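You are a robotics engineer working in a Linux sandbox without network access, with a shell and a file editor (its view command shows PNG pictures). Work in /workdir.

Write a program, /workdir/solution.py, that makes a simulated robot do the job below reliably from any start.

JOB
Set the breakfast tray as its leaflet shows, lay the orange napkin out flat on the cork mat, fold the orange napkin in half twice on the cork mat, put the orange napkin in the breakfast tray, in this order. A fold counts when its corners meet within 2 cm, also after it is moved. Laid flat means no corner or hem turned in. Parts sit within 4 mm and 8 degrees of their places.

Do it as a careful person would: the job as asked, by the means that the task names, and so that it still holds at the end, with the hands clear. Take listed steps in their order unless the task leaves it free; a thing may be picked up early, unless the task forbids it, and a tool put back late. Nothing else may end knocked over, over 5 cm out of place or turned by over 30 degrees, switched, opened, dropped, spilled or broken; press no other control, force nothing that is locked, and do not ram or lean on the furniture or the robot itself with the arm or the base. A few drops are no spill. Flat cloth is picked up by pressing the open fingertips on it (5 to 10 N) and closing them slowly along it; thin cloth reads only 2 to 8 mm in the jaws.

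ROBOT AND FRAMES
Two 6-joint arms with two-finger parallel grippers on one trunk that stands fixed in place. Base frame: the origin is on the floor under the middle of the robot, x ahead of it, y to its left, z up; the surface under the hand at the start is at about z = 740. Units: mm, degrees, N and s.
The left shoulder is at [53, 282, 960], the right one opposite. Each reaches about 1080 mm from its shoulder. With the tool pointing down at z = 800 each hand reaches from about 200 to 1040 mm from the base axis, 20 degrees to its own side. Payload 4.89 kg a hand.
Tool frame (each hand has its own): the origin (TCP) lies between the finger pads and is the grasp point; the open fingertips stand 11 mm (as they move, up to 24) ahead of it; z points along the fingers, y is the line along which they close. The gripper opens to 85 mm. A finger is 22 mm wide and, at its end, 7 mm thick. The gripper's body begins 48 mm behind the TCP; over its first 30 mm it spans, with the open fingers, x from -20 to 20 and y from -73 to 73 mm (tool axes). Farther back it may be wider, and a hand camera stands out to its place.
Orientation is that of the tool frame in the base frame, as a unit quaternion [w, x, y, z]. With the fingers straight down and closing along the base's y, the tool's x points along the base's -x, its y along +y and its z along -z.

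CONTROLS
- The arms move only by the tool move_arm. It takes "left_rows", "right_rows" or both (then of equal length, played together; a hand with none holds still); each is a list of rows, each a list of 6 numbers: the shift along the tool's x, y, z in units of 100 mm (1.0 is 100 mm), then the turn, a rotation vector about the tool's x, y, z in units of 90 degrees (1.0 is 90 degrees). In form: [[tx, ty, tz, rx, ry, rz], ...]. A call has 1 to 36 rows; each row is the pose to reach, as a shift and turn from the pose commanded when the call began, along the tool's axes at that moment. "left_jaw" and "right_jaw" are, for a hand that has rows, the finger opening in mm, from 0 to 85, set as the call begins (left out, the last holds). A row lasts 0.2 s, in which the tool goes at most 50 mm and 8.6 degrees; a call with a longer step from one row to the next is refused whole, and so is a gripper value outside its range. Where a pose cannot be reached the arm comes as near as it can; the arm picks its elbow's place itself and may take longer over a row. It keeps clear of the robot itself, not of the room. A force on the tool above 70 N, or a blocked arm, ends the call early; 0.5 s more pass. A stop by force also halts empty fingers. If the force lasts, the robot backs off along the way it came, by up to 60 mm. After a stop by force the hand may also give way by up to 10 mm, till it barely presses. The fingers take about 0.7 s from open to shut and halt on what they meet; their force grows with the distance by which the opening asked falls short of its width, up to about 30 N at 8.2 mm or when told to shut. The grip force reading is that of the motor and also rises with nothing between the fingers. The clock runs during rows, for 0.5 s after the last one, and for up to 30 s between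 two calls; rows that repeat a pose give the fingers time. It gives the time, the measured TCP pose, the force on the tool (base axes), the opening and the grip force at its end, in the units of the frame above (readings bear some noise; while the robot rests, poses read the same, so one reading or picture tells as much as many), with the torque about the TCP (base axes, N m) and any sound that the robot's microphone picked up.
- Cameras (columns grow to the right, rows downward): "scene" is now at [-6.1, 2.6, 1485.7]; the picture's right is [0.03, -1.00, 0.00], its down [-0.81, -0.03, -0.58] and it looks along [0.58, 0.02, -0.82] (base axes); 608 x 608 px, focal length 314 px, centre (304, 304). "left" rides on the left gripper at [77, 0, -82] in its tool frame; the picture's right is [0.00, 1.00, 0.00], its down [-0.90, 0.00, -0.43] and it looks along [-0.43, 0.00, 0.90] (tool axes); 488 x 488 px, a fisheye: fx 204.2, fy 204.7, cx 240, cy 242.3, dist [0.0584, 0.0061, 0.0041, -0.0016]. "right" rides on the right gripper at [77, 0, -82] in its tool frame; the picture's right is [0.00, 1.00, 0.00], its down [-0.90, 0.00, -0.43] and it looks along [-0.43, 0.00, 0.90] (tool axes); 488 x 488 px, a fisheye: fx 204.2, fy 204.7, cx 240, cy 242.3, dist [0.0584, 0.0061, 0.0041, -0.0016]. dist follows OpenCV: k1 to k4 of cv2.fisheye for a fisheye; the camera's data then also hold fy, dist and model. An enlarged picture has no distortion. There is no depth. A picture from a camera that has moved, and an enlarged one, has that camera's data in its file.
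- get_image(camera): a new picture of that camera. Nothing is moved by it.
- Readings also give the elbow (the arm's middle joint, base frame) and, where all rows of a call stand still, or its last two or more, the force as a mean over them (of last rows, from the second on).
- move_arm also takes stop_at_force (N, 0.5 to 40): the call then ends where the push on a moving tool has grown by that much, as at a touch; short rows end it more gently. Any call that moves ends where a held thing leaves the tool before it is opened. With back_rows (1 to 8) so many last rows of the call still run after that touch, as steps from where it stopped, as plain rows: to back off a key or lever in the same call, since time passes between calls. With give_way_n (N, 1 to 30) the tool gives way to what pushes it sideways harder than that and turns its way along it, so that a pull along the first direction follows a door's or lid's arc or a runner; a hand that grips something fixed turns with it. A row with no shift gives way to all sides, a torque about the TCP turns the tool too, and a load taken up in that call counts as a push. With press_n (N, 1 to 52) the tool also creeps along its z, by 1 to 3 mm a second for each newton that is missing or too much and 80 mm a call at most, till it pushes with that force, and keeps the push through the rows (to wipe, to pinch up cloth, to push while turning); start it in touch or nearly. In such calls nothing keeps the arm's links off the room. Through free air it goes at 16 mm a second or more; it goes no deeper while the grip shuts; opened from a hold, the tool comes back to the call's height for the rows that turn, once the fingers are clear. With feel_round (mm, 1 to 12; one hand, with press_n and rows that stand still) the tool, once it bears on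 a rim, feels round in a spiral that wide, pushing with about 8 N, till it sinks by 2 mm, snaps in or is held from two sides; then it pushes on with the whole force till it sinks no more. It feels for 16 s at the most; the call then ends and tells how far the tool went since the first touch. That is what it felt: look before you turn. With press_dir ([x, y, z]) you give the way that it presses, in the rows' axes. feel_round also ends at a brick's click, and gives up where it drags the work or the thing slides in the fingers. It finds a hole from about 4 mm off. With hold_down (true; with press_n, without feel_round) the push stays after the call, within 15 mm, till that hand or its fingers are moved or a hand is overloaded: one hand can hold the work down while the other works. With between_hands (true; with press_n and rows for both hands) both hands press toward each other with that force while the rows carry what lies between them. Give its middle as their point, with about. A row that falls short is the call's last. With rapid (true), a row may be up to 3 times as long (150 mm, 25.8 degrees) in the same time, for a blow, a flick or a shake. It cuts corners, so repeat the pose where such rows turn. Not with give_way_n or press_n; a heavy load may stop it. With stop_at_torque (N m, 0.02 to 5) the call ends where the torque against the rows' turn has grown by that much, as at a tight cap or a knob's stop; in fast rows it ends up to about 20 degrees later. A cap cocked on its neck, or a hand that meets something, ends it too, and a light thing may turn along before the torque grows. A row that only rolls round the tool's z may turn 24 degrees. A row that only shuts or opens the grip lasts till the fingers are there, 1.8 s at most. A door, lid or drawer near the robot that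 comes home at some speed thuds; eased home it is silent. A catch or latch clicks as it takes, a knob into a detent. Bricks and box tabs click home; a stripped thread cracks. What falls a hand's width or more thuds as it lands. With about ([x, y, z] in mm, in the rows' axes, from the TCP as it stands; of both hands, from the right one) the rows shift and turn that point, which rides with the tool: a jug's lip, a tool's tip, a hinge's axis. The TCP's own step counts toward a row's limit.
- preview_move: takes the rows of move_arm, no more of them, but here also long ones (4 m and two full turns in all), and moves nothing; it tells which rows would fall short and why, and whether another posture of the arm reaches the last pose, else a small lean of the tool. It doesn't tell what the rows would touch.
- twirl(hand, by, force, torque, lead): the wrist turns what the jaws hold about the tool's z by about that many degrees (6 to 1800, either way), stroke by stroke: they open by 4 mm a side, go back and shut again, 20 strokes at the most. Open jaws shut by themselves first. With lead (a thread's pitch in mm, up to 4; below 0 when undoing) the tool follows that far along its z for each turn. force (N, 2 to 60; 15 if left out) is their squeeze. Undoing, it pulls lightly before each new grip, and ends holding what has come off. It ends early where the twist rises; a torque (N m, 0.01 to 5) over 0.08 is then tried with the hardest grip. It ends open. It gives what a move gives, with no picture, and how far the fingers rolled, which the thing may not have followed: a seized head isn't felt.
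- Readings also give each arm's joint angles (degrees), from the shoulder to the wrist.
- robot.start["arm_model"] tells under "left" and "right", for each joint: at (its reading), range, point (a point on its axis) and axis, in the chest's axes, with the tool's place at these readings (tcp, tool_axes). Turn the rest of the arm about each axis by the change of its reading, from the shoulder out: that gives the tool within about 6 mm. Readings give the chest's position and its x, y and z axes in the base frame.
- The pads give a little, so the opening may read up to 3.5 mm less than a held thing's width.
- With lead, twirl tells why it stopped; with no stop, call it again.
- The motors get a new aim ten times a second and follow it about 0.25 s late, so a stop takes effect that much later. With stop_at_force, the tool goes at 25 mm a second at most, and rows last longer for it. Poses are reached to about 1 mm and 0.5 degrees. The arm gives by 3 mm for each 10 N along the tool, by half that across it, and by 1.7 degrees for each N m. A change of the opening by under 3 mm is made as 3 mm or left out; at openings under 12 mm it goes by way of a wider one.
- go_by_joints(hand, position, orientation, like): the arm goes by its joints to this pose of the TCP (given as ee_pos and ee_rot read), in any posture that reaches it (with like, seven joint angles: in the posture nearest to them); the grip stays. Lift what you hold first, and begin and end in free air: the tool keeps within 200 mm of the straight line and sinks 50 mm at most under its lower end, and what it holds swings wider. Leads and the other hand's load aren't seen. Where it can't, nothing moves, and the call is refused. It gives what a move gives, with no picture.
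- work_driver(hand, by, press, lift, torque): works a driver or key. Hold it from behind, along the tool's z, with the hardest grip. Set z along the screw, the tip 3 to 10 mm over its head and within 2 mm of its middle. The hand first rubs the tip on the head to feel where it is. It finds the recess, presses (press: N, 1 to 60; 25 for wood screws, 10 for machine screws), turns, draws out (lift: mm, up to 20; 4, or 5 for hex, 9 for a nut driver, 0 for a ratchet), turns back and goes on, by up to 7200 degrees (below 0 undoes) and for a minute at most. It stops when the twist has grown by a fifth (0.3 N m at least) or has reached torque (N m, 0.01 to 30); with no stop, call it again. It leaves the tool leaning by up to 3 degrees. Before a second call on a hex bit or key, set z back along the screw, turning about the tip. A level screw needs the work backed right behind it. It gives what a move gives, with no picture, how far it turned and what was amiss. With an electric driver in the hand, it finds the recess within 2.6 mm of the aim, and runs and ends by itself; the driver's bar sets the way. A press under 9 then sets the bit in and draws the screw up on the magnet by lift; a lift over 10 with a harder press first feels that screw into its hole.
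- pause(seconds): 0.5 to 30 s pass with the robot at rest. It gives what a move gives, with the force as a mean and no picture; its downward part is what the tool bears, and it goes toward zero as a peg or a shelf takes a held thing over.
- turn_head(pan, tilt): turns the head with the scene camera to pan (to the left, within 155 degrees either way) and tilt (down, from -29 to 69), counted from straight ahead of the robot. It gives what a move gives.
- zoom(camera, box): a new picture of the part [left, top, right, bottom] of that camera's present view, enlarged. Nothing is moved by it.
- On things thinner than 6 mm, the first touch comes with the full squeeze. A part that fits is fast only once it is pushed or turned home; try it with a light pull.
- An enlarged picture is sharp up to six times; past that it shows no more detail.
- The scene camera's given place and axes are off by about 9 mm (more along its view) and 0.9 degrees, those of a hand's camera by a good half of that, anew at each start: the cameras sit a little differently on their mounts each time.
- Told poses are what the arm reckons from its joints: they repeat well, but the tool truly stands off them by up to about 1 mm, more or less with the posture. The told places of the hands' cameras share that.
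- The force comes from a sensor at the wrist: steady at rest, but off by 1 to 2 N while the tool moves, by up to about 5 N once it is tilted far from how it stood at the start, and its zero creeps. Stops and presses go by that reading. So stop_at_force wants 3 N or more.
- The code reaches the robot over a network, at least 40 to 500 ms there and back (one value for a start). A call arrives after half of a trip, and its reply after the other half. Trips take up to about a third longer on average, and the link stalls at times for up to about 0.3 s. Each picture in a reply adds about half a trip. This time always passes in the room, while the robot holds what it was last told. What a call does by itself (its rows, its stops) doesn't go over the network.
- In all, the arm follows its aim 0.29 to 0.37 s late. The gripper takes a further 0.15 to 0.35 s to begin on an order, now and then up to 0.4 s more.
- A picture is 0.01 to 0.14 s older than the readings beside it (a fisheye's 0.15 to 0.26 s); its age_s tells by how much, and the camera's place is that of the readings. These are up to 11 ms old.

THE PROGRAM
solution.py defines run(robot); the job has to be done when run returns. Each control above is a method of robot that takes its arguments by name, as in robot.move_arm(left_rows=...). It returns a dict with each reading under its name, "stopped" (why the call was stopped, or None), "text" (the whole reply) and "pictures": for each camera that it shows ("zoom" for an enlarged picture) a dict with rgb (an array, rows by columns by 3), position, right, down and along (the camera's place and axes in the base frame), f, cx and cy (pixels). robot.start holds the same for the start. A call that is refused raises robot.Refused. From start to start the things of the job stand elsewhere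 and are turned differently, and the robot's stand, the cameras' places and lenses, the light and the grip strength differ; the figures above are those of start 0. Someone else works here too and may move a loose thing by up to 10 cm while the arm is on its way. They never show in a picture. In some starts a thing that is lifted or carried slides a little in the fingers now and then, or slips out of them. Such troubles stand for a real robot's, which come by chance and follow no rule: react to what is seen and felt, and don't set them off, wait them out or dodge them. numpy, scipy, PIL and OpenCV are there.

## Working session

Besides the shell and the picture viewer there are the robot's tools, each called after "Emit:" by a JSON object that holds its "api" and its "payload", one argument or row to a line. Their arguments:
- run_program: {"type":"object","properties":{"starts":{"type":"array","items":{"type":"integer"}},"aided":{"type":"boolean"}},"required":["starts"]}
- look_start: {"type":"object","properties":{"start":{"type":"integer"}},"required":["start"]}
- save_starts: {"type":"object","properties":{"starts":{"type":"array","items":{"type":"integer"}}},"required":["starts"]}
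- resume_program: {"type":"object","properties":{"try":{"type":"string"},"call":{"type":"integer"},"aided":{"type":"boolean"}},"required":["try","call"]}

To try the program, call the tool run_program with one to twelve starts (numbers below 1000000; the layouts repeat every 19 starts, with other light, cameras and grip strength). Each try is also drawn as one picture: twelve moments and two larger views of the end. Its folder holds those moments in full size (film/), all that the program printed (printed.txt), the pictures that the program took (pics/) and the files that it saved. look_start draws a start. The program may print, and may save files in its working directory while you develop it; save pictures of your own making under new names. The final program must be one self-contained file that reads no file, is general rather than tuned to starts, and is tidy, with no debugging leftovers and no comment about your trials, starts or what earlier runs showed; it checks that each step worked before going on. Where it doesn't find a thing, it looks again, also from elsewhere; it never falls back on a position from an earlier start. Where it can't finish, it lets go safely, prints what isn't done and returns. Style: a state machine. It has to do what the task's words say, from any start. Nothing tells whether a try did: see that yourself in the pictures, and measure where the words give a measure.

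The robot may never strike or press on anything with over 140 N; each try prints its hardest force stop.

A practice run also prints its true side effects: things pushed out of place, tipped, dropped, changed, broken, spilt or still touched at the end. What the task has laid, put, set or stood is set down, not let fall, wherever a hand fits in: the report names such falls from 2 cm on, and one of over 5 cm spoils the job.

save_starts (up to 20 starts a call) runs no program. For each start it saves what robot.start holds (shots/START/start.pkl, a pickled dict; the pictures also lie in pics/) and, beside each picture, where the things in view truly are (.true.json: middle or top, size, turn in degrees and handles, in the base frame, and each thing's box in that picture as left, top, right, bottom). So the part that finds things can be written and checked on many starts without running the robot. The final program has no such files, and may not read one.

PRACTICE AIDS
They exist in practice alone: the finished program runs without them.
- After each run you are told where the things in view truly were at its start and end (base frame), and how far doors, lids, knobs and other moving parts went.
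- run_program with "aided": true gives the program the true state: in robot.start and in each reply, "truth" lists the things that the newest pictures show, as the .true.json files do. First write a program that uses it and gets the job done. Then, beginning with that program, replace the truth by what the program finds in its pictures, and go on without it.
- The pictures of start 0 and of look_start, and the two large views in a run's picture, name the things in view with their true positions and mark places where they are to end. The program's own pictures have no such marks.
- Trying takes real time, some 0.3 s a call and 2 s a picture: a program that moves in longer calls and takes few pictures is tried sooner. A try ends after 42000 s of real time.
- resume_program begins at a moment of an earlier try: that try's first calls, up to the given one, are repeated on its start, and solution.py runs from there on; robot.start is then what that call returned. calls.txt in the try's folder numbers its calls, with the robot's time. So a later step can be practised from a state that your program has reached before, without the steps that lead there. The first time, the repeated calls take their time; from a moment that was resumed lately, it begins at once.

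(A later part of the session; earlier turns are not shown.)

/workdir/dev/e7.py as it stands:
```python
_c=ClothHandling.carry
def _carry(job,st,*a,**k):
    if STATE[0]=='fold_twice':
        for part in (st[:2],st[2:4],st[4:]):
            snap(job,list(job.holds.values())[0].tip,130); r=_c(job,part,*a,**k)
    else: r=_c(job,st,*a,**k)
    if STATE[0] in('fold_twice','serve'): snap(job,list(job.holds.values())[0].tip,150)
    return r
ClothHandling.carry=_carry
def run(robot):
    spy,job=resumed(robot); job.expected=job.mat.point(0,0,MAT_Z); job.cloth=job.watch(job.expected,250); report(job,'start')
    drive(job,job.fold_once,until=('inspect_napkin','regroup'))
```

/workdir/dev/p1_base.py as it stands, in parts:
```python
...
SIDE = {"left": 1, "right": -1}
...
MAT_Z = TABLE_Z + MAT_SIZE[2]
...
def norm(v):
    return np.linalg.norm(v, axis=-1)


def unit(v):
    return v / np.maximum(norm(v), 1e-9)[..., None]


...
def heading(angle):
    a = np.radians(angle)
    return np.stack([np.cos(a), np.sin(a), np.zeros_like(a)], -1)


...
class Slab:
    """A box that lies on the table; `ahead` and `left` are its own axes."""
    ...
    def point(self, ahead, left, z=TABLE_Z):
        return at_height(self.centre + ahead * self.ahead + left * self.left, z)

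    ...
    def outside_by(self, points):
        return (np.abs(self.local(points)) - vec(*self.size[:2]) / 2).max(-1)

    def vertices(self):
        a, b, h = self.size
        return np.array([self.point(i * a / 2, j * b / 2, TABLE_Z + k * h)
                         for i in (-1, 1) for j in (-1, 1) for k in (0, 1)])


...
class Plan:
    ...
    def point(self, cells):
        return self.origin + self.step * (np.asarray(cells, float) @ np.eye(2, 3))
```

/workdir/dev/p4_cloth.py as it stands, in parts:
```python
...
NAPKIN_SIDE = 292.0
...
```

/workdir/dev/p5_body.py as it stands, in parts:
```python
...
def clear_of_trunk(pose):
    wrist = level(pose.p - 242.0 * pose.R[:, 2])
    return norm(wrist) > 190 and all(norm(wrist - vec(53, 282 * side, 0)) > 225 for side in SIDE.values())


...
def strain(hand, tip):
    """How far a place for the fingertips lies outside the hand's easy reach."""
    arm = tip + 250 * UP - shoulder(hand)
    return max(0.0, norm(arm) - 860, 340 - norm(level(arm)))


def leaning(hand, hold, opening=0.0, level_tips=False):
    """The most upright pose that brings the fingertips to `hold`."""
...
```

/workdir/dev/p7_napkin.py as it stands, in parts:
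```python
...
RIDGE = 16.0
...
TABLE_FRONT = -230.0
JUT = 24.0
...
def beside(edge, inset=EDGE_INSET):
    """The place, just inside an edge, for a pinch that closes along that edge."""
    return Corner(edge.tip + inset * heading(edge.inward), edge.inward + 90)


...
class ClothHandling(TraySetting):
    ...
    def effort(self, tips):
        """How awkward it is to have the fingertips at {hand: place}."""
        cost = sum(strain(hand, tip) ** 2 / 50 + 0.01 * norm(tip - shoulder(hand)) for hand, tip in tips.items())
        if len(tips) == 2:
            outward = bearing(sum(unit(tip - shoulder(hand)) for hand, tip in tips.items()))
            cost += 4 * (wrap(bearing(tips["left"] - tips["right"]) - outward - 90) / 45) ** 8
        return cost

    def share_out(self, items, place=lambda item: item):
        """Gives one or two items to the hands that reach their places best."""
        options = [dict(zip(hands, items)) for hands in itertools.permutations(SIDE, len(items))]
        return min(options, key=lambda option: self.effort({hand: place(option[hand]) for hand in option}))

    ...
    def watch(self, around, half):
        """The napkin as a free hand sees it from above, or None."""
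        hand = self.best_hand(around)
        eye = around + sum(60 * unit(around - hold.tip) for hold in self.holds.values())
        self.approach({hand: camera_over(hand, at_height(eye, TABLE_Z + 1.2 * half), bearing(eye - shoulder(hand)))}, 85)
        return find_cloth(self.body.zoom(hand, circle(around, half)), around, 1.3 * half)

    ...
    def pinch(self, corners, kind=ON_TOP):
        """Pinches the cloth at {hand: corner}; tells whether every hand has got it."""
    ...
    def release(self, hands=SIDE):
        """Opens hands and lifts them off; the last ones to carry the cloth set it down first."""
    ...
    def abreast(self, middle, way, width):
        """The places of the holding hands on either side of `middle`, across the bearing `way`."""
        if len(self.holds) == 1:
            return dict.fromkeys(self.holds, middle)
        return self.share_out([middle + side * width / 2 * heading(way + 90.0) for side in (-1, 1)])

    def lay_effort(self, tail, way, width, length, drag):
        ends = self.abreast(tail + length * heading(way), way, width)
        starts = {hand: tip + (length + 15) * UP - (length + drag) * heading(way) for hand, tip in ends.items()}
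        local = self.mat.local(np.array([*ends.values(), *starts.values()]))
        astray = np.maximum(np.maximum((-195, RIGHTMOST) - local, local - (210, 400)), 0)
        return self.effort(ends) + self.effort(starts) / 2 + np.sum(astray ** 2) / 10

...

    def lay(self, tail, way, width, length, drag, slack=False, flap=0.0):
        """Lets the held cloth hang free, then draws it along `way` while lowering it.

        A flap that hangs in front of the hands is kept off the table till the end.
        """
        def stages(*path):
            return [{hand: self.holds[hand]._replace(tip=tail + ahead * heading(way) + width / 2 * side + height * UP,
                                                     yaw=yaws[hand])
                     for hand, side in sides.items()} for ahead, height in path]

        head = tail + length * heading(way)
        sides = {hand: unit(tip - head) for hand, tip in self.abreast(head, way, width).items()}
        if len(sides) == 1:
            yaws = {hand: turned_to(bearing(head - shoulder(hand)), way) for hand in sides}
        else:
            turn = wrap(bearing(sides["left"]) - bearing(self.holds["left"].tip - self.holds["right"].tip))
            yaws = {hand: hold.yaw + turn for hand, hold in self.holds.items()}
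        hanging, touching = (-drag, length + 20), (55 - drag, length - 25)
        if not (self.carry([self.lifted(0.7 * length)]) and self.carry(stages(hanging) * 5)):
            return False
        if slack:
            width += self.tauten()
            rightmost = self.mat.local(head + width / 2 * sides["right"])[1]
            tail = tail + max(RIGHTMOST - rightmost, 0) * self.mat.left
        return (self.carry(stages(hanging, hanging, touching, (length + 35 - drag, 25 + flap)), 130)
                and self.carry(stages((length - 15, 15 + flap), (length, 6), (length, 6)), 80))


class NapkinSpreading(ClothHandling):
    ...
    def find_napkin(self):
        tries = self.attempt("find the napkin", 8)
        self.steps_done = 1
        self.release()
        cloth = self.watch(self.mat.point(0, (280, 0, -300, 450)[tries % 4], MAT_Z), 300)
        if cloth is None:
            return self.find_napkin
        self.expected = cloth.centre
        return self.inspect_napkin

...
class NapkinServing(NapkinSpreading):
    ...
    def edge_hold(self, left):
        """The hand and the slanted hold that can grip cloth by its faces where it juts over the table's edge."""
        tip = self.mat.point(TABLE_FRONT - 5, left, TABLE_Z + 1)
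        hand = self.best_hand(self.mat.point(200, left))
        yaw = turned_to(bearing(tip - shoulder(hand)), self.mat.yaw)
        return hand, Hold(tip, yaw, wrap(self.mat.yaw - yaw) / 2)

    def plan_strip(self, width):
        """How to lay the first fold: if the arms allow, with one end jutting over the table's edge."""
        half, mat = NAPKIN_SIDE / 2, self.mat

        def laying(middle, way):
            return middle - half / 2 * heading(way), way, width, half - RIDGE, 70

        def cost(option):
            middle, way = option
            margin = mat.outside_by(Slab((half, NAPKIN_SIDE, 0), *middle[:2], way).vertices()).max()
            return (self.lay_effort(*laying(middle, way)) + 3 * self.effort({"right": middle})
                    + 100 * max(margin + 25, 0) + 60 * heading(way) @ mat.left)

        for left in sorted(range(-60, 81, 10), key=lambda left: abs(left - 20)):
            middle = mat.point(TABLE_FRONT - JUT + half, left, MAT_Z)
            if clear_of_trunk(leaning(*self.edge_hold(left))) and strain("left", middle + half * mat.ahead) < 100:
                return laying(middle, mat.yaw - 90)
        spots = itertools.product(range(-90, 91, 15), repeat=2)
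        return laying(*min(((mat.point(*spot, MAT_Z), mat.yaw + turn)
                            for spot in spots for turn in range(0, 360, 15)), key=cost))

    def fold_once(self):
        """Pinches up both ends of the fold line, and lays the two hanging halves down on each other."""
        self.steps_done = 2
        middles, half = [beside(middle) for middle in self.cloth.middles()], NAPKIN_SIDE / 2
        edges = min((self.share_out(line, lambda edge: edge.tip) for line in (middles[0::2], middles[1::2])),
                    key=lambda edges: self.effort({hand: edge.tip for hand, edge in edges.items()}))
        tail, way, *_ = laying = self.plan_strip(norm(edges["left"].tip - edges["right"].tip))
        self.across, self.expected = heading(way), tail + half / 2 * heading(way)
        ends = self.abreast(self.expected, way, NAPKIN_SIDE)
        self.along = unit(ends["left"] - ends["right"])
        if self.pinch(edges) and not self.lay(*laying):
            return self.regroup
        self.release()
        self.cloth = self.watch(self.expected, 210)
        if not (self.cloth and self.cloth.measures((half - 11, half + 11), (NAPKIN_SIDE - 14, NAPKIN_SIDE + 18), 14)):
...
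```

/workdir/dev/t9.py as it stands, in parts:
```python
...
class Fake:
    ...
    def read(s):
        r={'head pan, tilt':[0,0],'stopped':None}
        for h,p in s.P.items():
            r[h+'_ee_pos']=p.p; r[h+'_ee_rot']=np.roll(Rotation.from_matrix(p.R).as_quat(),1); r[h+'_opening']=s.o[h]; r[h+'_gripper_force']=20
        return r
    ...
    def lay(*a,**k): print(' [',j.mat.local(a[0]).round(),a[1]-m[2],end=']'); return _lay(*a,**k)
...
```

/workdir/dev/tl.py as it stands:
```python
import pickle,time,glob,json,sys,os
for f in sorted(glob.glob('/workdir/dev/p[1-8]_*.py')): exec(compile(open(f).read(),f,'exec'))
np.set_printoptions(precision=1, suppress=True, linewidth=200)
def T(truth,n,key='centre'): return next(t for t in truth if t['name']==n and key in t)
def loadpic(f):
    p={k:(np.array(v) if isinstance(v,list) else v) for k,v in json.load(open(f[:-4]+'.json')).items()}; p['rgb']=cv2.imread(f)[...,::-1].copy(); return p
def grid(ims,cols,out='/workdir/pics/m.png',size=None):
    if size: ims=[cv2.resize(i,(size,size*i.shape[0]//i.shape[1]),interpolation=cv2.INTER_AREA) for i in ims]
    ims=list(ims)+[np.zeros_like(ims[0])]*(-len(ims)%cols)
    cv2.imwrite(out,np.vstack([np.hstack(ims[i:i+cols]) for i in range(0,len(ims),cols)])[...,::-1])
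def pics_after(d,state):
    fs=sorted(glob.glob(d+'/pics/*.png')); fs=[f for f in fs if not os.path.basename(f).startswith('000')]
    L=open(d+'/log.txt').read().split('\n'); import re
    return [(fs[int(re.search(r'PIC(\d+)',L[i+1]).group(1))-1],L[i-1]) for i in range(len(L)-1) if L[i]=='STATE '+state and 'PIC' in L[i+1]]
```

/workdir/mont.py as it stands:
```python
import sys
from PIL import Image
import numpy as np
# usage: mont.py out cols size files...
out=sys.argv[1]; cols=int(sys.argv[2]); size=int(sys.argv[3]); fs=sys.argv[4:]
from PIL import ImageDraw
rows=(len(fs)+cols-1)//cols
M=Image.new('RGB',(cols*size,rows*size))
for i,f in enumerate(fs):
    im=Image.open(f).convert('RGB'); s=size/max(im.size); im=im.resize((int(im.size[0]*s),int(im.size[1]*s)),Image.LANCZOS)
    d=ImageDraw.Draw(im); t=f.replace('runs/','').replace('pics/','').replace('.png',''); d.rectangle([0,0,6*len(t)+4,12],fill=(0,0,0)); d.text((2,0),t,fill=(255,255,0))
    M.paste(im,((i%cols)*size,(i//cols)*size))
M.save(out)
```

```bash
cd /workdir; cat dev/p4_cloth.py dev/dbg.py; cat sm.py
```

```text
# ------------------------------------------------------------------ napkin

NAPKIN_SIDE = 292.0

# inward: the bearing that halves the corner's angle; index: its place on the outline.
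Corner = namedtuple("Corner", "tip inward angle index", defaults=(180.0, 0))


class Cloth:
    """The napkin's outline on the mat's level, as points 1 mm apart that run anticlockwise."""

    def __init__(self, outline):
        closed = np.vstack([outline, outline[:1]])
        if cv2.contourArea(np.float32(outline[:, :2]), oriented=True) < 0:
            closed = closed[::-1]
        along = np.r_[0, np.cumsum(norm(np.diff(closed, axis=0)))]
        self.outline = np.column_stack([np.interp(np.arange(along[-1]), along, c) for c in closed.T])
        flat = np.float32(self.outline[:, :2])
        moments = cv2.moments(flat)
        self.area = moments["m00"]
        self.centre = vec(moments["m10"] / self.area, moments["m01"] / self.area, outline[0, 2])

    def stretch(self, index, first, last):
        return self.outline[(index + np.linspace(first, last, abs(last - first) + 1).astype(int)) % len(self.outline)]

    def bends(self, span=24):
        """The inner angle at each point of the outline."""
        before, after = (np.roll(self.outline, k, axis=0) - self.outline for k in (span, -span))
        return (bearing(before) - bearing(after)) % 360

    def corner(self, index):
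        tip = self.outline[index]
        sides = [unit(self.stretch(index, 22 * k, 40 * k).mean(0) - self.stretch(index, 4 * k, 22 * k).mean(0))
                 for k in (-1, 1)]
        inward = unit(np.cross(UP, sides[1] - sides[0]))
        near = self.stretch(index, -10, 10)
        tip = tip + inward * ((near - tip) @ inward).min()
        return Corner(tip, bearing(inward), abs(wrap(bearing(sides[0]) - bearing(sides[1]))), index)

    def corners(self, widest=125):
        bends = self.bends()
        sharpest = np.min([np.roll(bends, k) for k in range(-18, 19)], axis=0)
        return [self.corner(index) for index in np.flatnonzero((bends == sharpest) & (bends < widest))]

    def farthest_corner(self, direction):
        """The corner that stands out most that way; sharp ones count as farther."""
        return self.corner(int(np.argmax(self.outline @ direction - 0.4 * np.maximum(self.bends(), 95))))

    def along_from(self, corner, distance):
        """The point of the outline that far on from a corner."""
        index = (corner.index + int(distance)) % len(self.outline)
        first, *_, last = near = self.stretch(index, -25, 25)
        return Corner(near[10:-10].mean(0), bearing(last - first) + 90, self.bends(32)[index], index)

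    def sides_by_hem(self, facing, depth):
        """Both sides' points at a depth from a whole, straight hem that faces roughly that way; or None."""
        turns = facing + np.arange(-60, 61)
        reach = heading(turns) @ self.outline.T
        depths = reach.max(1, keepdims=True) - reach
        best = np.argmax(np.maximum(14 - depths, 0).sum(1))
        hem = depths[best][depths[best] < 14]
        near = depths[best] - np.median(hem) < depth
        ends = [self.along_from(self.corner(index), 0) for index in np.flatnonzero(near != np.roll(near, 1))]
        if len(hem) < 0.65 * NAPKIN_SIDE or len(ends) != 2:
            return None
        square = all(abs(wrap(end.inward - turns[best] - 90, 180.0)) < 22 for end in ends)
        return ends if square and -32 < norm(ends[0].tip - ends[1].tip) - NAPKIN_SIDE < 22 else None

    def frame(self):
        """The corners, in turn, where the straight parts of a four-sided outline would meet."""
        yaw = cv2.minAreaRect(np.float32(self.outline[:, :2]))[2]
        marks = sorted(int(np.argmax(self.outline @ heading(yaw + turn))) for turn in (45, 135, 225, 315))
        lines = []
        for mark, length in zip(marks, np.diff(marks, append=marks[0] + len(self.outline))):
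            side = self.stretch(mark, int(0.12 * length), int(0.88 * length) + 2)
            dx, dy, x, y = cv2.fitLine(np.float32(side[:, :2]), cv2.DIST_L1, 0, 0.01, 0.01).ravel()
            lines.append(vec(-dy, dx, dy * x - dx * y))
        crossings = np.cross(np.roll(lines, 1, axis=0), lines)
        return np.array([at_height(p / (p[2] or 1e-9), self.centre[2]) for p in crossings])

    def gap_to(self, point):
        return norm(self.outline - point).min()

    def measures(self, short, long, bluntness):
        """Whether the outline is a rectangle with sides in these ranges and no corner cut off by more."""
        frame = self.frame()
        lengths = np.sort(norm(frame - np.roll(frame, 1, axis=0)))
        return (short[0] < lengths[0] and lengths[1] < short[1] and long[0] < lengths[2] and lengths[3] < long[1]
                and abs(norm(frame[0] - frame[2]) - norm(frame[1] - frame[3])) < 20
                and max(map(self.gap_to, frame)) < bluntness
                and self.area > 0.96 * cv2.contourArea(np.float32(frame[:, :2])))

    def edge_near(self, point, inward):
        """The point, shifted along the bearing `inward` onto the outline."""
        nearby = self.outline[np.argsort(norm(self.outline - point))[:40]].mean(0)
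        return Corner(point + (nearby - point) @ heading(inward) * heading(inward), inward)

    def middles(self):
        """The middles of the four sides, in turn."""
        tips = [self.outline[np.argmax(self.outline @ (corner - self.centre))] for corner in self.frame()]
        return [self.edge_near((first + last) / 2, bearing(last - first) + 90)
                for first, last in zip(tips, np.roll(tips, -1, axis=0))]

    def side_facing(self, direction):
        return max(self.middles(), key=lambda middle: middle.tip @ direction)

    def corner_facing(self, direction):
        return max(self.frame(), key=lambda corner: corner @ direction)


def find_cloth(view, around, half):
    """The largest orange patch within `half` of a place, or None."""
    plan = Plan(around, half, half / 500)
    mask = view.sample(255 * Colours(view.rgb).mask(-5, 24.5, 0.28), plan.points) > 127
    mask = cv2.morphologyEx(np.uint8(mask), cv2.MORPH_CLOSE, disc(2))
    found = outlines(cv2.morphologyEx(mask, cv2.MORPH_OPEN, disc(2)))
    if not found or cv2.contourArea(found[0]) * plan.step ** 2 < 400:
        return None
    return Cloth(plan.point(found[0][::4, 0]))


# ---- dev logging
import time, pickle, traceback
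np.set_printoptions(precision=1, suppress=True, linewidth=200)
T0=time.time()
def LOG(*a):
    with open('log.txt','a') as f: print(*a,file=f)
class Spy:
    def __init__(s,r):
        s._r=r; s.start=r.start; s.Refused=r.Refused; s.n=0; s.truth=r.start.get('truth'); s.t=0; s.npic=0
        if 'left_ee_pos' not in s.start: s.start=s.pause(seconds=0.5)
    def thing(s,n,key='centre'): return next((t for t in s.truth or [] if t['name']==n and key in t),None)
    def __getattr__(s,name):
        def call(**k):
            r=getattr(s._r,name)(**k); s.n+=1; s.t=r.get('time_s',s.t)
            if r.get('truth'): s.truth=r['truth']
            m=f"  [{s.n} {s.t}s r{time.time()-T0:.0f}] {name} "+' '.join(f"{a.replace('left','l').replace('right','r')}={len(v) if a.endswith('rows') else (round(v,1) if isinstance(v,float) else v)}" for a,v in k.items() if a!='box')
            for h in SIDE:
                if h+'_rows' in k and h+'_ee_pos' in r: m+=f" | {h[0]} {r[h+'_ee_pos']} o{r[h+'_opening']} g{r[h+'_gripper_force']} F{r[h+'_ft_force']}"+(f" M{r[h+'_moment']}" if STATE[0]=='seat_part' else '')
            if r['pictures']: s.npic+=1; m+=f' PIC{s.npic}'
            for l in r['text'].split('\n'):
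                if not l.startswith(('time_s','left_','right_','chest','head','left joints','right joints','taken')) and 'has an f' not in l and l.strip(): m+='\n     TEXT '+l[:200]
            t=s.thing('orange napkin')
            if t and t.get('own_corners')!=s.__dict__.get('last'):
                s.last=t.get('own_corners'); m+=f"\n     nap {[[int(v) for v in c] for c in t['own_corners']]} {t.get('lies_open')} {t.get('top_z')}"
            LOG(m); return r
        return call
def traced(name,fmt=str):
    f=globals()[name]
    def g(*a,**k):
        r=f(*a,**k); LOG('    ->',name,fmt(r)); return r
    globals()[name]=g
traced('find_things',lambda r:[(t.kind,np.round(t.foot,1).tolist()) for t in r]); traced('triangulate'); traced('paleness')
traced('refine_slab',lambda r:(np.round(r[0].place,2).tolist(),round(r[1],2)))
def _cal(r):
    pickle.dump((r[0],r[1].place,r[2].place),open('cal.pkl','wb')); return ({k:np.round(v,3).tolist() for k,v in r[0].items()},np.round(r[1].place,2).tolist(),np.round(r[2].place,2).tolist(),round(r[3],2))
traced('calibrate',_cal)
def drive(job,state,until=(),limit=1e9,real=1e9):
    try:
        while state is not None and state.__name__ not in until and job.body.robot.t<limit and time.time()-T0<real:
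            LOG('STATE',state.__name__); STATE[0]=state.__name__; n=state.__name__; state=state()
            if n.startswith(('fold_','check_s','inspect')) and job.cloth:
                report(job,n)
                if not n.startswith('ins'):
                    h=min(SIDE,key=lambda h:job.body.pose(h).p[2])
                    for p in ([np.array(job.body.robot.thing('orange napkin')['own_corners'][0])] if n!='fold_once' and job.body.robot.truth else []):
                        v=job.body.zoom(h,circle(p,60)); NPIC[0]+=1; cv2.imwrite('c%02dz.jpg'%NPIC[0],v.rgb[...,::-1])
    except Exception:
        LOG(traceback.format_exc()); print(traceback.format_exc()[-200:])
    return state

NPIC=[0]; STATE=['']
_fc=find_cloth
def find_cloth(view,around,half):
    cl=_fc(view,around,half); im=view.rgb.copy(); NPIC[0]+=1
    if cl:
        for c in cl.corners():
            a,b=np.int32(view.project(np.array([c.tip,c.tip-12*heading(c.inward)])))
            cv2.line(im,a,b,(0,255,0),2); cv2.putText(im,'%d'%c.angle,b,0,.6,(255,255,255),2)
        LOG('    -> cloth',NPIC[0],'area %.3f'%(cl.area/NAPKIN_SIDE**2),[(np.round(c.tip[:2]).tolist(),int(c.angle)) for c in cl.corners()] if half>100 else '')
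    cv2.putText(im,STATE[0],(5,480),0,.8,(255,255,0),2)
    cv2.imwrite('c%02d%s.jpg'%(NPIC[0],'w' if half>100 else 'h'),im[...,::-1]); return cl

def snap(job,p,r=60):
    v=job.body.zoom('scene',circle(p,r)); NPIC[0]+=1; cv2.imwrite('c%02ds.jpg'%NPIC[0],v.rgb[...,::-1])
def report(job,what):
    t=job.body.robot.thing('orange napkin'); cl=job.cloth; f=cl.frame()
    m=f"RESULT {what} sides {norm(f-np.roll(f,1,0))} gaps {np.array([cl.gap_to(p) for p in f])}"
    if t:
        C=np.array(t['own_corners']); m+=f" | open {t['lies_open']} top {t['top_z']} z {C[:,2]} d01,12,23,30,02,13 {np.array([norm(C[a]-C[b]) for a,b in ((0,1),(1,2),(2,3),(3,0),(0,2),(1,3))])}"
    LOG(m)
_tt=ClothHandling.tauten
def _tauten(job):
    g=_tt(job); LOG('    -> TAUT gain %.0f span %.0f'%(g,norm(job.holds['left'].tip-job.holds['right'].tip)),job.body.readings['left_ft_force'],job.body.readings['right_ft_force']); return g
ClothHandling.tauten=_tauten
import sys,glob,re
# compact story of each try: states, pinch readings, openness
for d in sorted(glob.glob('runs/%s_*'%sys.argv[1]),key=lambda d:int(re.findall(r'start(\d+)',d)[0])):
    o=[]; op=''; last=''
    for l in open(d+'/log.txt'):
        if l.startswith('STATE'): o.append((op and '(%s)'%op[1:])+' '+l.split()[1]); op=''
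        elif 'jaw=0.0' in l and 'press_n' in l:
            if min(map(float,re.findall(r' o(-?[\d.]+)',l)))<1: o.append('[miss]')
        elif l.startswith('     nap'): op=l.split()[-2]
        elif l.startswith('RESULT') and 'd01' in l and 'inspect' not in l:
            v=sorted(map(float,l.rsplit('[',1)[1].strip(']\n').split())); o.append('{%.0f,%.0f}'%(v[0],v[1]) if 'once' in l else '{%.0f}'%v[-1])
        elif 'TEXT' in l and ('left the' in l or 'reach' in l or 'short' in l or 'stopped' in l.lower()): o.append('!'+('L' if 'left the' in l else 'R' if 'reach' in l else 'S'))
        elif 'Error' in l or 'Stuck' in l: o.append(l.strip()[:80])
        if l.startswith('  ['): last=l.split(']')[0]
    print(d[5:],last,''.join(o).replace('inspect_napkin','INS').replace('take_','').replace('draw_out','draw').replace(' find_mat','').replace(' find_tray','').replace(' calibrate_cameras','').replace('_napkin','').replace('_part',''))
```

```bash
cd /workdir; python3 - <<'P'
s=open('dev/p7_napkin.py').read()
s=s.replace('''    def lay(self, tail, way, width, length, drag, slack=False, flap=0.0):
        """Lets the held cloth hang free, then draws it along `way` while lowering it.

        A flap that hangs in front of the hands is kept off the table till the end.
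        """''','''    def lay(self, tail, way, width, length, drag, slack=False, flap=0.0, sides=None):
        """Lets the held cloth hang free, then draws it along `way` while lowering it.

        A flap that hangs in front of the hands is kept off the table till the end.
        `sides` may tell in which direction from the middle each hand is to be.
        """''')
s=s.replace('''        sides = {hand: unit(tip - head) for hand, tip in self.abreast(head, way, width).items()}
''','''        sides = sides or {hand: unit(tip - head) for hand, tip in self.abreast(head, way, width).items()}
''')
a=s.index('    def plan_strip'); b=s.index('        self.release()\n        self.cloth = self.watch(self.expected, 210)')
s=s[:a]+'''    def plan_strip(self, width):
        """Where to lay the first fold: if the arms allow, with one end jutting over the table's edge.

        Gives the strip's middle, the bearing of its fold from there, and the direction from the right hand to the left.
        """
        half, mat = NAPKIN_SIDE / 2, self.mat

        def cost(option):
            middle, way = option
            margin = mat.outside_by(Slab((half, NAPKIN_SIDE, 0), *middle[:2], way).vertices()).max()
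            return (self.lay_effort(middle - half / 2 * heading(way), way, width, half - RIDGE, 70)
                    + 3 * self.effort({"right": middle}) + 100 * max(margin + 25, 0) + 60 * heading(way) @ mat.left)

        for left in sorted(range(-60, 81, 10), key=lambda left: abs(left - 20)):
            middle = mat.point(TABLE_FRONT - JUT + half, left, MAT_Z)
            if clear_of_trunk(leaning(*self.edge_hold(left))) and strain("left", middle + half * mat.ahead) < 100:
                return middle, mat.yaw - 90, mat.ahead
        spots = itertools.product(range(-90, 91, 15), repeat=2)
        middle, way = min(((mat.point(*spot, MAT_Z), mat.yaw + turn) for spot in spots for turn in range(0, 360, 15)),
                          key=cost)
        return middle, way, unit(self.abreast(middle, way, width)["left"] - middle)

    def fold_once(self):
        """Pinches up both ends of the fold line, and lays the two hanging halves down on each other."""
        self.steps_done = 2
        middles, half = [beside(middle) for middle in self.cloth.middles()], NAPKIN_SIDE / 2
        edges = min((self.share_out(line, lambda edge: edge.tip) for line in (middles[0::2], middles[1::2])),
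                    key=lambda edges: self.effort({hand: edge.tip for hand, edge in edges.items()}))
        width = norm(edges["left"].tip - edges["right"].tip)
        self.expected, way, self.along = self.plan_strip(width)
        self.across, sides = heading(way), {hand: side * self.along for hand, side in SIDE.items()}
        tail = self.expected - half / 2 * self.across
        if self.pinch(edges) and not self.lay(tail, way, width, half - RIDGE, 70, sides=sides):
            return self.regroup
'''+s[b:]
open('dev/p7_napkin.py','w').write(s)
P
python3 dev/t9.py; ./rs 010_start0 e7.py
```

```text
(463, 125, 0)
  e_heap   ;  aw_out [ [0. 0.] 105]   ;  e_edge   ;  aw_out [ [ 30. -30.] 105]   ;  e_edge   ;  across [ [-60.  30.] -15]   ;  t_edge   ;  across [ [-30.  -0.] 0]   ;  napkin   ;  _sides   ;  spread [ [-44.  -0.] 180]  lean34 ;  e_back   ;  napkin   ;  d_once [ [52. 52.] 225]>pinch   2s;  NEXT  lean1 ;  _twice   ;  serve  lean1 ;  served   ;
(613, -25, 0)
  e_heap   ;  aw_out [ [ 0. 30.] 105]   ;  e_edge   ;  aw_out [ [-30.  30.] 90]   ;  e_edge   ;  across [ [-90.  30.] -15]   ;  t_edge   ;  across [ [-90.  -0.] 15]   ;  napkin   ;  _sides   ;  spread [ [-44.  -0.] 180]   ;  e_back   ;  napkin   ;  d_once [ [-108.   83.] -90]>grip_   ;  NEXT  lean45 ;  _twice  lean45 ;  serve  lean1 ;  served   ;
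(713, 125, 0)
  e_heap   ;  aw_out [ [0. 0.] 105]   ;  e_edge   ;  aw_out [ [-30.  -0.] 90]   ;  e_edge   ;  across [ [-90.  30.] -15]   ;  t_edge   ;  across [ [-120.   -0.] 0]   ;  napkin   ;  _sides   ;  spread [ [-44.  -0.] 180]   ;  e_back   ;  napkin   ;  d_once [ [-108.   93.] -90]>grip_   ;  NEXT  lean45 ;  _twice  lean45 ;  serve  lean1 ;  served   ;
(813, 175, 0)
  e_heap   ;  aw_out [ [-90. -30.] 75]   ;  e_edge   ;  aw_out [ [-90. -30.] 75]   ;  e_edge  lean28 ;  across [ [-90.  60.] -30]  lean21 ;  t_edge   ;  across [ [-120.  -30.] 0]  lean12 ;  napkin   ;  _sides   ;  spread [ [-44.  -0.] 180]  lean12 ;  e_back   ;  napkin   ;  d_once [ [-108.   93.] -90]>grip_  lean4 ;  NEXT  lean45 ;  _twice BAD7 lean45 ;  serve  lean1 ;  served   ;
(663, -486, -45)
  e_heap   ;  aw_out [ [-120.  150.] 300]   ;  e_edge   ;  aw_out [ [-120.  150.] 300]   ;  e_edge  lean40 ;  across [ [-120.  -30.] 45]  lean34 ;  t_edge   ;  across [ [-120.   60.] 45]  lean18 ;  napkin   ;  _sides   ;  spread [ [-44.  -0.] 180]  lean58 ;  e_back   ;  napkin   ;  d_once [ [ 19. 116.] 255]>pinch  lean16 3s;  NEXT  lean1 ;  _twice   ;  serve  lean1 ;  served   ;
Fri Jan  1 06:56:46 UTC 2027
```

Emit:
{"api": "resume_program", "payload": {
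  "try": "010_start0",
  "call": 61,
  "aided": true
}}

```text
start 0: the program ran to its end; ended at 189 s after 19 calls; force stops 0; side effects: bt napkin is still touched; picture: runs/042_start0/film.png
truly, at the start (base frame, mm): egg cup middle [620.0, -327.0, 763.0], turned -99.0 degrees; boiled egg middle [646.0, -480.0, 767.0], turned 27.0 degrees; salt pot middle [620.0, -168.0, 768.0], turned 9.0 degrees; pepper pot middle [616.0, -104.0, 768.0], turned 99.0 degrees; little jam jar middle [578.0, -243.0, 762.0], turned 9.0 degrees; orange napkin middle [728.0, 420.0, 760.0], its own corners [[690.0, 433.0, 743.0], [741.0, 335.0, 743.0], [768.0, 535.0, 752.0], [696.0, 510.0, 740.0]], 22% lying open; cork mat top [763.0, 125.0, 743.0], turned -90.0 degrees; breakfast tray top [788.0, -220.0, 746.0], turned -90.0 degrees; egg ring middle [606.0, -402.0, 746.0], turned -90.0 degrees; breakfast tray middle [788.0, -260.0, 752.0], turned -90.0 degrees
truly, at the end (base frame, mm): egg cup middle [620.0, -327.0, 763.0], turned -99.0 degrees; boiled egg middle [646.0, -480.0, 767.0], turned 27.0 degrees; salt pot middle [620.0, -168.0, 768.0], turned 9.0 degrees; pepper pot middle [616.0, -104.0, 768.0], turned 99.0 degrees; little jam jar middle [578.0, -243.0, 762.0], turned 9.0 degrees; orange napkin middle [656.0, 148.0, 744.0], its own corners [[532.0, 203.0, 714.0], [797.0, 216.0, 745.0], [802.0, 220.0, 752.0], [525.0, 217.0, 733.0]], 48% lying open; cork mat top [763.0, 125.0, 743.0], turned -90.0 degrees; breakfast tray top [788.0, -220.0, 746.0], turned -90.0 degrees; egg ring middle [606.0, -402.0, 746.0], turned -90.0 degrees
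```

```bash
cd /workdir; ls runs | tail -3; python3 sm.py 042; grep RESULT runs/042_start0/log.txt; ls runs/042_start0
```

```text
041_start14
041_start2
042_start0
042_start0   [19 189.0s r908 {410}(.98) fold_once{10,28}(.5) grip_end
RESULT start sides [290.  297.2 298.1 285.5] gaps [4.  4.5 1.  4.1] | open 0.98 top 753.0 z [753. 749. 744. 744.] d01,12,23,30,02,13 [287.1 296.  287.  283.2 405.3 410.2]
RESULT fold_once sides [282.6 147.  284.  148.4] gaps [0.4 1.7 8.8 1.5] | open 0.5 top 758.0 z [713. 745. 752. 728.] d01,12,23,30,02,13 [267.3   9.5 287.   28.4 273.4 281.5]
c01w.jpg
c02w.jpg
cal.pkl
calls.txt
film
film.png
log.txt
pics
printed.txt
solution.py
```

```bash
cd /workdir; cut -c1-260 runs/042_start0/log.txt | tail -32; python3 mont.py pics/m.png 2 488 runs/042_start0/c0*.jpg; ls runs/042_start0/film runs/042_start0/pics
```

```text
  [2 145.2s r746] get_image camera=left PIC1
  [3 145.2s r747] zoom camera=left PIC2
    -> cloth 1 area 1.004 [([889.0, -12.0], 98), ([896.0, 280.0], 92), ([603.0, 275.0], 88), ([606.0, -9.0], 95)]
RESULT start sides [290.  297.2 298.1 285.5] gaps [4.  4.5 1.  4.1] | open 0.98 top 753.0 z [753. 749. 744. 744.] d01,12,23,30,02,13 [287.1 296.  287.  283.2 405.3 410.2]
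STATE fold_once
  [4 152.2s r755] move_arm l_rows=23 l_jaw=42.0 r_rows=23 r_jaw=42.0 | l [749.3, 270.4, 810.1] o42.4 g0.1 F[0.0, 0.4, -0.3] | r [749.1, -6.5, 808.5] o42.4 g0.1 F[-0.2, 0.7, 0.1]
  [5 153.6s r758] move_arm l_rows=2 r_rows=2 | l [749.7, 269.3, 769.9] o42.4 g0.0 F[-0.5, -0.3, -0.4] | r [747.2, -4.3, 769.9] o42.4 g0.1 F[-0.3, 0.7, 0.2]
  [6 155.0s r764] move_arm press_n=7.0 l_rows=3 r_rows=3 | l [749.9, 269.4, 766.4] o42.8 g1.8 F[-2.2, 0.2, 10.2] | r [747.4, -4.4, 766.4] o42.8 g1.3 F[-2.1, -1.0, 10.0]
  [7 157.7s r776] move_arm press_n=7.0 l_rows=3 l_jaw=14.0 r_rows=3 r_jaw=14.0 | l [750.1, 269.3, 768.4] o12.8 g0.7 F[-1.7, -0.2, 7.9] | r [748.3, -4.2, 768.7] o12.8 g1.5 F[-1.5, -0.1, 8.2]
     nap [[878, -10, 753], [881, 279, 749], [616, 281, 744], [618, -14, 744]] 0.92 758.0
  [8 160.2s r790] move_arm l_rows=3 l_jaw=0.0 r_rows=3 r_jaw=0.0 | l [749.6, 269.2, 768.2] o2.1 g29.6 F[-1.3, 0.1, 7.8] | r [748.8, -4.4, 768.6] o2.1 g29.9 F[1.8, 0.3, 5.2]
     nap [[875, -9, 754], [879, 279, 749], [618, 281, 744], [619, -13, 744]] 0.88 758.0
  [9 161.7s r799] move_arm l_rows=3 r_rows=3 | l [749.5, 270.1, 855.3] o2.1 g30.1 F[-0.1, 0.3, -0.7] | r [746.9, -5.1, 855.0] o2.1 g29.3 F[0.1, 0.1, -0.9]
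     nap [[825, -10, 751], [829, 277, 750], [664, 281, 744], [663, -10, 744]] 0.57 845.0
  [10 165.8s r825] move_arm l_rows=16 r_rows=16 | l [793.6, 286.5, 916.6] o2.1 g29.5 F[-0.9, -0.2, -0.5] | r [519.6, 288.3, 917.1] o2.1 g29.6 F[0.3, 0.7, -0.1]
     nap [[515, 271, 767], [799, 274, 760], [795, 311, 759], [518, 294, 758]] 0.09 906.0
  [11 168.9s r845] move_arm l_rows=11 r_rows=11 | l [792.7, 120.9, 792.2] o2.1 g29.0 F[-0.5, 0.9, -0.4] | r [518.1, 121.9, 792.8] o2.1 g29.7 F[0.1, 0.9, 0.3]
     nap [[517, 228, 719], [798, 240, 744], [803, 247, 752], [515, 245, 730]] 0.46 782.0
  [12 170.8s r862] move_arm l_rows=5 r_rows=5 | l [792.9, 87.6, 773.5] o2.1 g29.5 F[0.1, 0.6, -0.1] | r [517.8, 88.2, 773.3] o2.1 g29.7 F[-0.7, 1.0, 0.6]
     nap [[517, 201, 718], [797, 216, 745], [802, 220, 752], [515, 219, 729]] 0.49 763.0
  [13 172.7s r875] move_arm l_rows=2 l_jaw=52.0 r_rows=2 r_jaw=52.0 | l [793.0, 87.6, 773.1] o52.1 g0.1 F[-0.1, 0.0, -0.8] | r [517.8, 88.3, 773.1] o52.5 g0.0 F[-0.6, 0.8, 0.5]
     nap [[532, 202, 713], [797, 216, 745], [802, 220, 752], [516, 220, 728]] 0.5 758.0
  [14 174.1s r878] move_arm l_rows=3 r_rows=3 | l [792.5, 87.6, 829.9] o52.1 g0.0 F[-0.2, 0.7, -0.7] | r [517.5, 88.1, 829.6] o52.5 g0.2 F[0.4, 0.1, -0.2]
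  [15 180.0s r887] move_arm r_rows=25 r_jaw=85.0 l_rows=25 l_jaw=85.0 | l [725.3, 111.9, 992.4] o85.3 g0.1 F[0.2, 0.2, -0.4] | r [456.9, -583.2, 1119.7] o85.3 g0.0 F[0.1, 0.8, -0.2]
  [16 180.0s r889] zoom camera=left PIC3
    -> cloth 2 area 0.493 [([804.0, 71.0], 87), ([806.0, 220.0], 82), ([526.0, 218.0], 103), ([508.0, 79.0], 71)]
RESULT fold_once sides [282.6 147.  284.  148.4] gaps [0.4 1.7 8.8 1.5] | open 0.5 top 758.0 z [713. 745. 752. 728.] d01,12,23,30,02,13 [267.3   9.5 287.   28.4 273.4 281.5]
STATE grip_end
  [17 185.1s r899] move_arm r_rows=15 r_jaw=50.0 l_rows=15 l_jaw=50.0 | l [511.9, 163.7, 817.6] o50.0 g0.0 F[-0.3, -2.8, -3.0] | r [457.8, -583.3, 1119.7] o50.4 g0.0 F[0.2, 0.6, -0.2]
  [18 187.3s r902] move_arm l_rows=7 | l [511.0, 164.7, 757.4] o50.0 g0.0 F[-1.2, -2.7, -3.8]
  [19 189.0s r908] move_arm l_rows=1 l_jaw=0.0 | l [511.0, 164.5, 758.1] o0.0 g21.9 F[-0.4, -3.3, -3.9]
     nap [[532, 203, 714], [797, 216, 745], [802, 220, 752], [525, 217, 733]] 0.48 758.0
runs/042_start0/film:
00_0s.png
01_10s.png
02_26s.png
03_38s.png
04_54s.png
05_71s.png
06_84s.png
07_105s.png
08_117s.png
09_142s.png
10_171s.png
11_189s.png

runs/042_start0/pics:
083_zoom.json
083_zoom.png
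085_left.json
085_left.png
086_zoom.json
086_zoom.png
103_zoom.json
103_zoom.png
```

View /workdir/runs/042_start0/film.png

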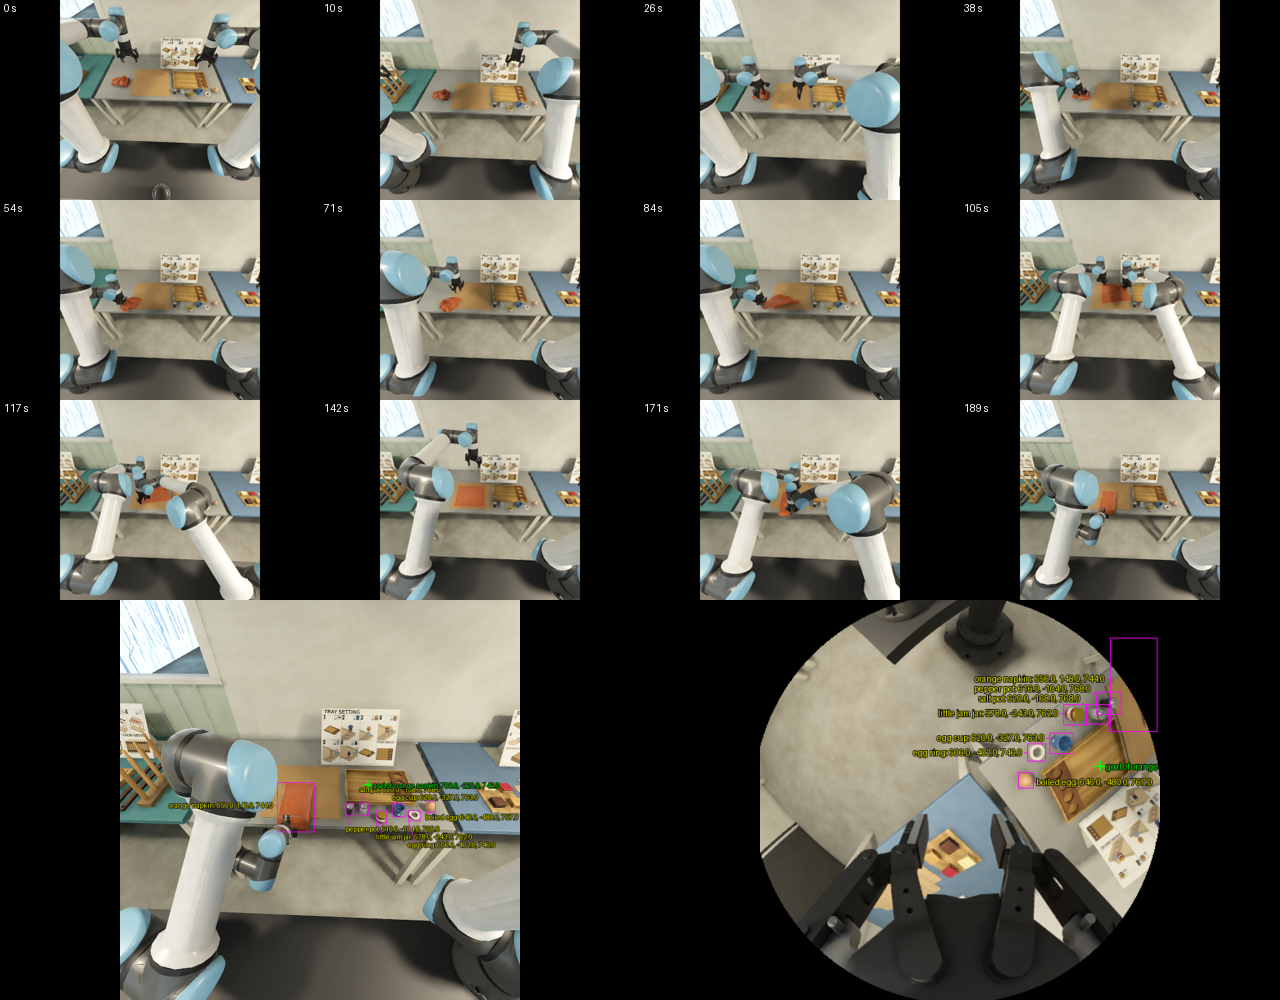

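View /workdir/pics/m.png

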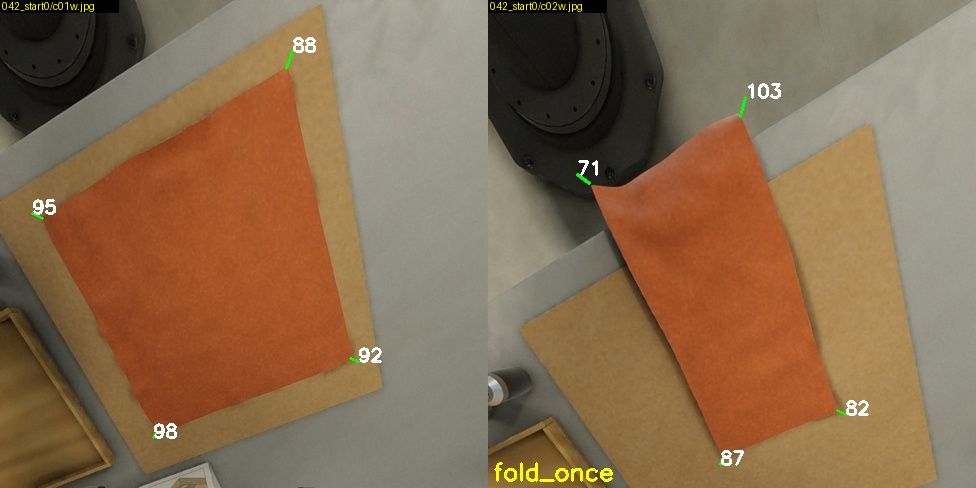

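```bash
cd /workdir; cat dev/tl.py; cat dev/p2_see.py; ls shots | head -30; ls runs/040_start*/pics | head -60
```

```text
import pickle,time,glob,json,sys,os
for f in sorted(glob.glob('/workdir/dev/p[1-8]_*.py')): exec(compile(open(f).read(),f,'exec'))
np.set_printoptions(precision=1, suppress=True, linewidth=200)
def T(truth,n,key='centre'): return next(t for t in truth if t['name']==n and key in t)
def loadpic(f):
    p={k:(np.array(v) if isinstance(v,list) else v) for k,v in json.load(open(f[:-4]+'.json')).items()}; p['rgb']=cv2.imread(f)[...,::-1].copy(); return p
def grid(ims,cols,out='/workdir/pics/m.png',size=None):
    if size: ims=[cv2.resize(i,(size,size*i.shape[0]//i.shape[1]),interpolation=cv2.INTER_AREA) for i in ims]
    ims=list(ims)+[np.zeros_like(ims[0])]*(-len(ims)%cols)
    cv2.imwrite(out,np.vstack([np.hstack(ims[i:i+cols]) for i in range(0,len(ims),cols)])[...,::-1])
def pics_after(d,state):
    fs=sorted(glob.glob(d+'/pics/*.png')); fs=[f for f in fs if not os.path.basename(f).startswith('000')]
    L=open(d+'/log.txt').read().split('\n'); import re
    return [(fs[int(re.search(r'PIC(\d+)',L[i+1]).group(1))-1],L[i-1]) for i in range(len(L)-1) if L[i]=='STATE '+state and 'PIC' in L[i+1]]
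# ----------------------------------------------------- colours and outlines

class Colours:
    """A picture's colours, with the cast of its grey surfaces taken out."""

    def __init__(self, rgb):
        image = cv2.GaussianBlur(np.float32(rgb), (0, 0), 0.8)
        high, low = image.max(-1), image.min(-1)
        grey = image[(high - low < 0.22 * high) & (high > 60) & (high < 245)]
        if len(grey) > 2000:
            image /= np.median(grey / grey.mean(1, keepdims=True), axis=0)
        self.hue, self.saturation, self.value = cv2.split(cv2.cvtColor(image, cv2.COLOR_RGB2HSV))
        self.image, self.light, self.warmth = image, image.mean(-1), image[..., 0] - image[..., 2]

    def mask(self, low_hue, high_hue, saturation):
        in_range = (self.hue - low_hue) % 360 < high_hue - low_hue
        return np.uint8(in_range & (self.saturation > saturation) & (self.value > 25))


def disc(radius):
    return cv2.getStructuringElement(cv2.MORPH_ELLIPSE, (2 * int(radius) + 1,) * 2)


def outlines(mask):
    found, _ = cv2.findContours(mask, cv2.RETR_EXTERNAL, cv2.CHAIN_APPROX_NONE)
    return sorted(found, key=cv2.contourArea, reverse=True)


def match_edges(view, image, vertices, reach, spacing=3.0):
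    """Finds where `image` falls off within `reach` of a convex body's outline, its shaded foot left out.

    Gives the outline points as weights on the vertices, their outward normals,
    the matching pixels, and the share of the outline that was matched.
    """
    pixels = view.project(vertices)
    hull = cv2.convexHull(np.float32(pixels), returnPoints=False).ravel()
    weights, normals = [], []
    for a, b in zip(hull, np.roll(hull, -1)):
        side = pixels[b] - pixels[a]
        count = int(np.clip(norm(side) / spacing, 1, 120))
        part = np.zeros((count, len(vertices)))
        part[:, b] = (np.arange(count) + 0.5) / count
        part[:, a] = 1 - part[:, b]
        normal = unit(vec(side[1], -side[0]))
        weights.append(part)
        normals.append(np.tile(normal * np.sign(normal @ (pixels[a] - pixels.mean(0))), (count, 1)))
    weights, normals = np.vstack(weights), np.vstack(normals)
    start = view.project(weights @ vertices)
    reach = max(1.5, reach * view.pixels_per_mm(vertices[:, 2].max()))
    steps = np.arange(-reach - 1, reach + 1.1, 0.5)
    fall = -np.gradient(sample(image, start[:, None] + steps[:, None] * normals[:, None]), axis=1)
    best = np.argmax(fall[:, 1:-1], axis=1) + 1
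    before, peak, after = (fall[np.arange(len(best)), best + k] for k in (-1, 0, 1))
    offset = steps[best] + 0.25 * (after - before) / np.maximum(2 * peak - before - after, 1e-6)
    found = start + offset[:, None] * normals
    heights = weights @ vertices[:, 2]
    clear = (heights > vertices[:, 2].max() - 4) | (heights > TABLE_Z + 20)
    good = clear & (peak > 1.5) & (peak >= np.maximum(before, after)) & view.holds(found, 4)
    return weights[good], normals[good], found[good], good.sum() / max(clear.sum(), 1)


def fit_outlines(model, start, spread, reaches):
    """Fits parameters so that the bodies of model(x) = [(view, image, vertices)] meet their edges.

    `spread` is how far each parameter is expected to stray from `start`.
    Gives the parameters and, for each body, the share of its outline that was seen.
    """
    x = start
    for reach in reaches:
        matches = [match_edges(*body, reach) for body in model(x)]

        def residuals(y):
            gaps = [np.sum((view.project(weights @ vertices) - pixels) * normals, 1)
                    for (view, _, vertices), (weights, normals, pixels, _) in zip(model(y), matches)]
            gaps = np.concatenate(gaps)
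            soft = max(0.5, reach / 2)
            return np.r_[gaps / (1 + (gaps / soft) ** 2) ** 0.4, 2.0 * (y - start) / spread]

        x = least_squares(residuals, x, x_scale=spread, max_nfev=12).x
    return x, [match_edges(*body, 0.7)[3] for body in model(x)]


# ------------------------------------------------------------ mat and tray

def find_slab(view, size, around, facing):
    """The wood- or cork-coloured rectangle of this size that the view shows, or None."""
    plan = Plan(at_height(around, TABLE_Z + size[2] / 2), 800, 3.0)
    mask = view.sample(Colours(view.rgb).mask(20, 50, 0.3), plan.points)
    mask = cv2.morphologyEx(cv2.morphologyEx(mask, cv2.MORPH_CLOSE, disc(1)), cv2.MORPH_OPEN, disc(11))
    best, least = None, 0.2
    for outline in outlines(mask):
        cell, sides, angle = cv2.minAreaRect(outline)
        if cv2.contourArea(outline) < 0.7 * sides[0] * sides[1]:
            continue
        yaw = facing + wrap(angle - facing, 90.0)
        if abs(wrap(yaw - angle, 180.0)) > 45:
            sides = sides[::-1]
        misfit = np.abs(np.log(vec(*sides) * plan.step / size[:2])).max()
        if misfit < least:
            best, least = Slab(size, *plan.point(cell)[:2], yaw), misfit
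    return best


def refine_slab(view, slab, reaches=(12, 4, 1.5)):
    """The slab fitted to its edges in the view, and the share of them that was seen."""
    warmth = Colours(view.rgb).warmth
    place, seen = fit_outlines(lambda x: [(view, warmth, Slab(slab.size, *x).vertices())],
                               slab.place, vec(30, 30, 8), reaches)
    return Slab(slab.size, *place), seen[0]


def calibrate(pictures, mat, tray):
    """Fits the cameras' mounting errors and both slabs to pictures [(camera, picture)].

    Gives the errors by camera, the mat, the tray, and how much of the worse seen outline was matched.
    """
    cameras = sorted({camera for camera, _ in pictures})
    warmths = [Colours(picture["rgb"]).warmth for _, picture in pictures]

    def unpack(x):
        return dict(zip(cameras, x[6:].reshape(-1, 6))), Slab(MAT_SIZE, *x[:3]), Slab(TRAY_SIZE, *x[3:6])

    def model(x):
        errors, *slabs = unpack(x)
        views = [View(picture, errors[camera]) for camera, picture in pictures]
        return [(view, warmth, slab.vertices()) for view, warmth in zip(views, warmths) for slab in slabs]

    start = np.r_[mat.place, tray.place, np.zeros(6 * len(cameras))]
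    spread = np.r_[(30, 30, 5) * 2, (5, 5, 7, 0.6, 0.6, 0.6) * len(cameras)]
    x, seen = fit_outlines(model, start, spread, (22, 14, 7, 3, 1.5, 1))
    return (*unpack(x), min(max(seen[0::2]), max(seen[1::2])))


0
1
10
11
12
13
14
15
16
17
18
19
2
3
4
5
6
7
8
9
runs/040_start10/pics:
000_left.json
000_left.png
000_right.json
000_right.png
000_scene.json
000_scene.png
003_scene.json
003_scene.png
005_right.json
005_right.png
006_zoom.json
006_zoom.png
007_zoom.json
007_zoom.png
010_left.json
010_left.png
011_zoom.json
011_zoom.png
013_zoom.json
013_zoom.png
014_zoom.json
014_zoom.png
017_zoom.json
017_zoom.png
018_zoom.json
018_zoom.png
020_zoom.json
020_zoom.png
021_zoom.json
021_zoom.png
024_zoom.json
024_zoom.png
025_zoom.json
025_zoom.png
026_zoom.json
026_zoom.png
027_zoom.json
027_zoom.png
028_zoom.json
028_zoom.png
029_zoom.json
029_zoom.png
030_zoom.json
030_zoom.png
031_zoom.json
031_zoom.png
032_zoom.json
032_zoom.png
035_zoom.json
035_zoom.png
037_zoom.json
037_zoom.png
045_zoom.json
045_zoom.png
059_zoom.json
059_zoom.png
062_zoom.json
062_zoom.png
064_zoom.json
```

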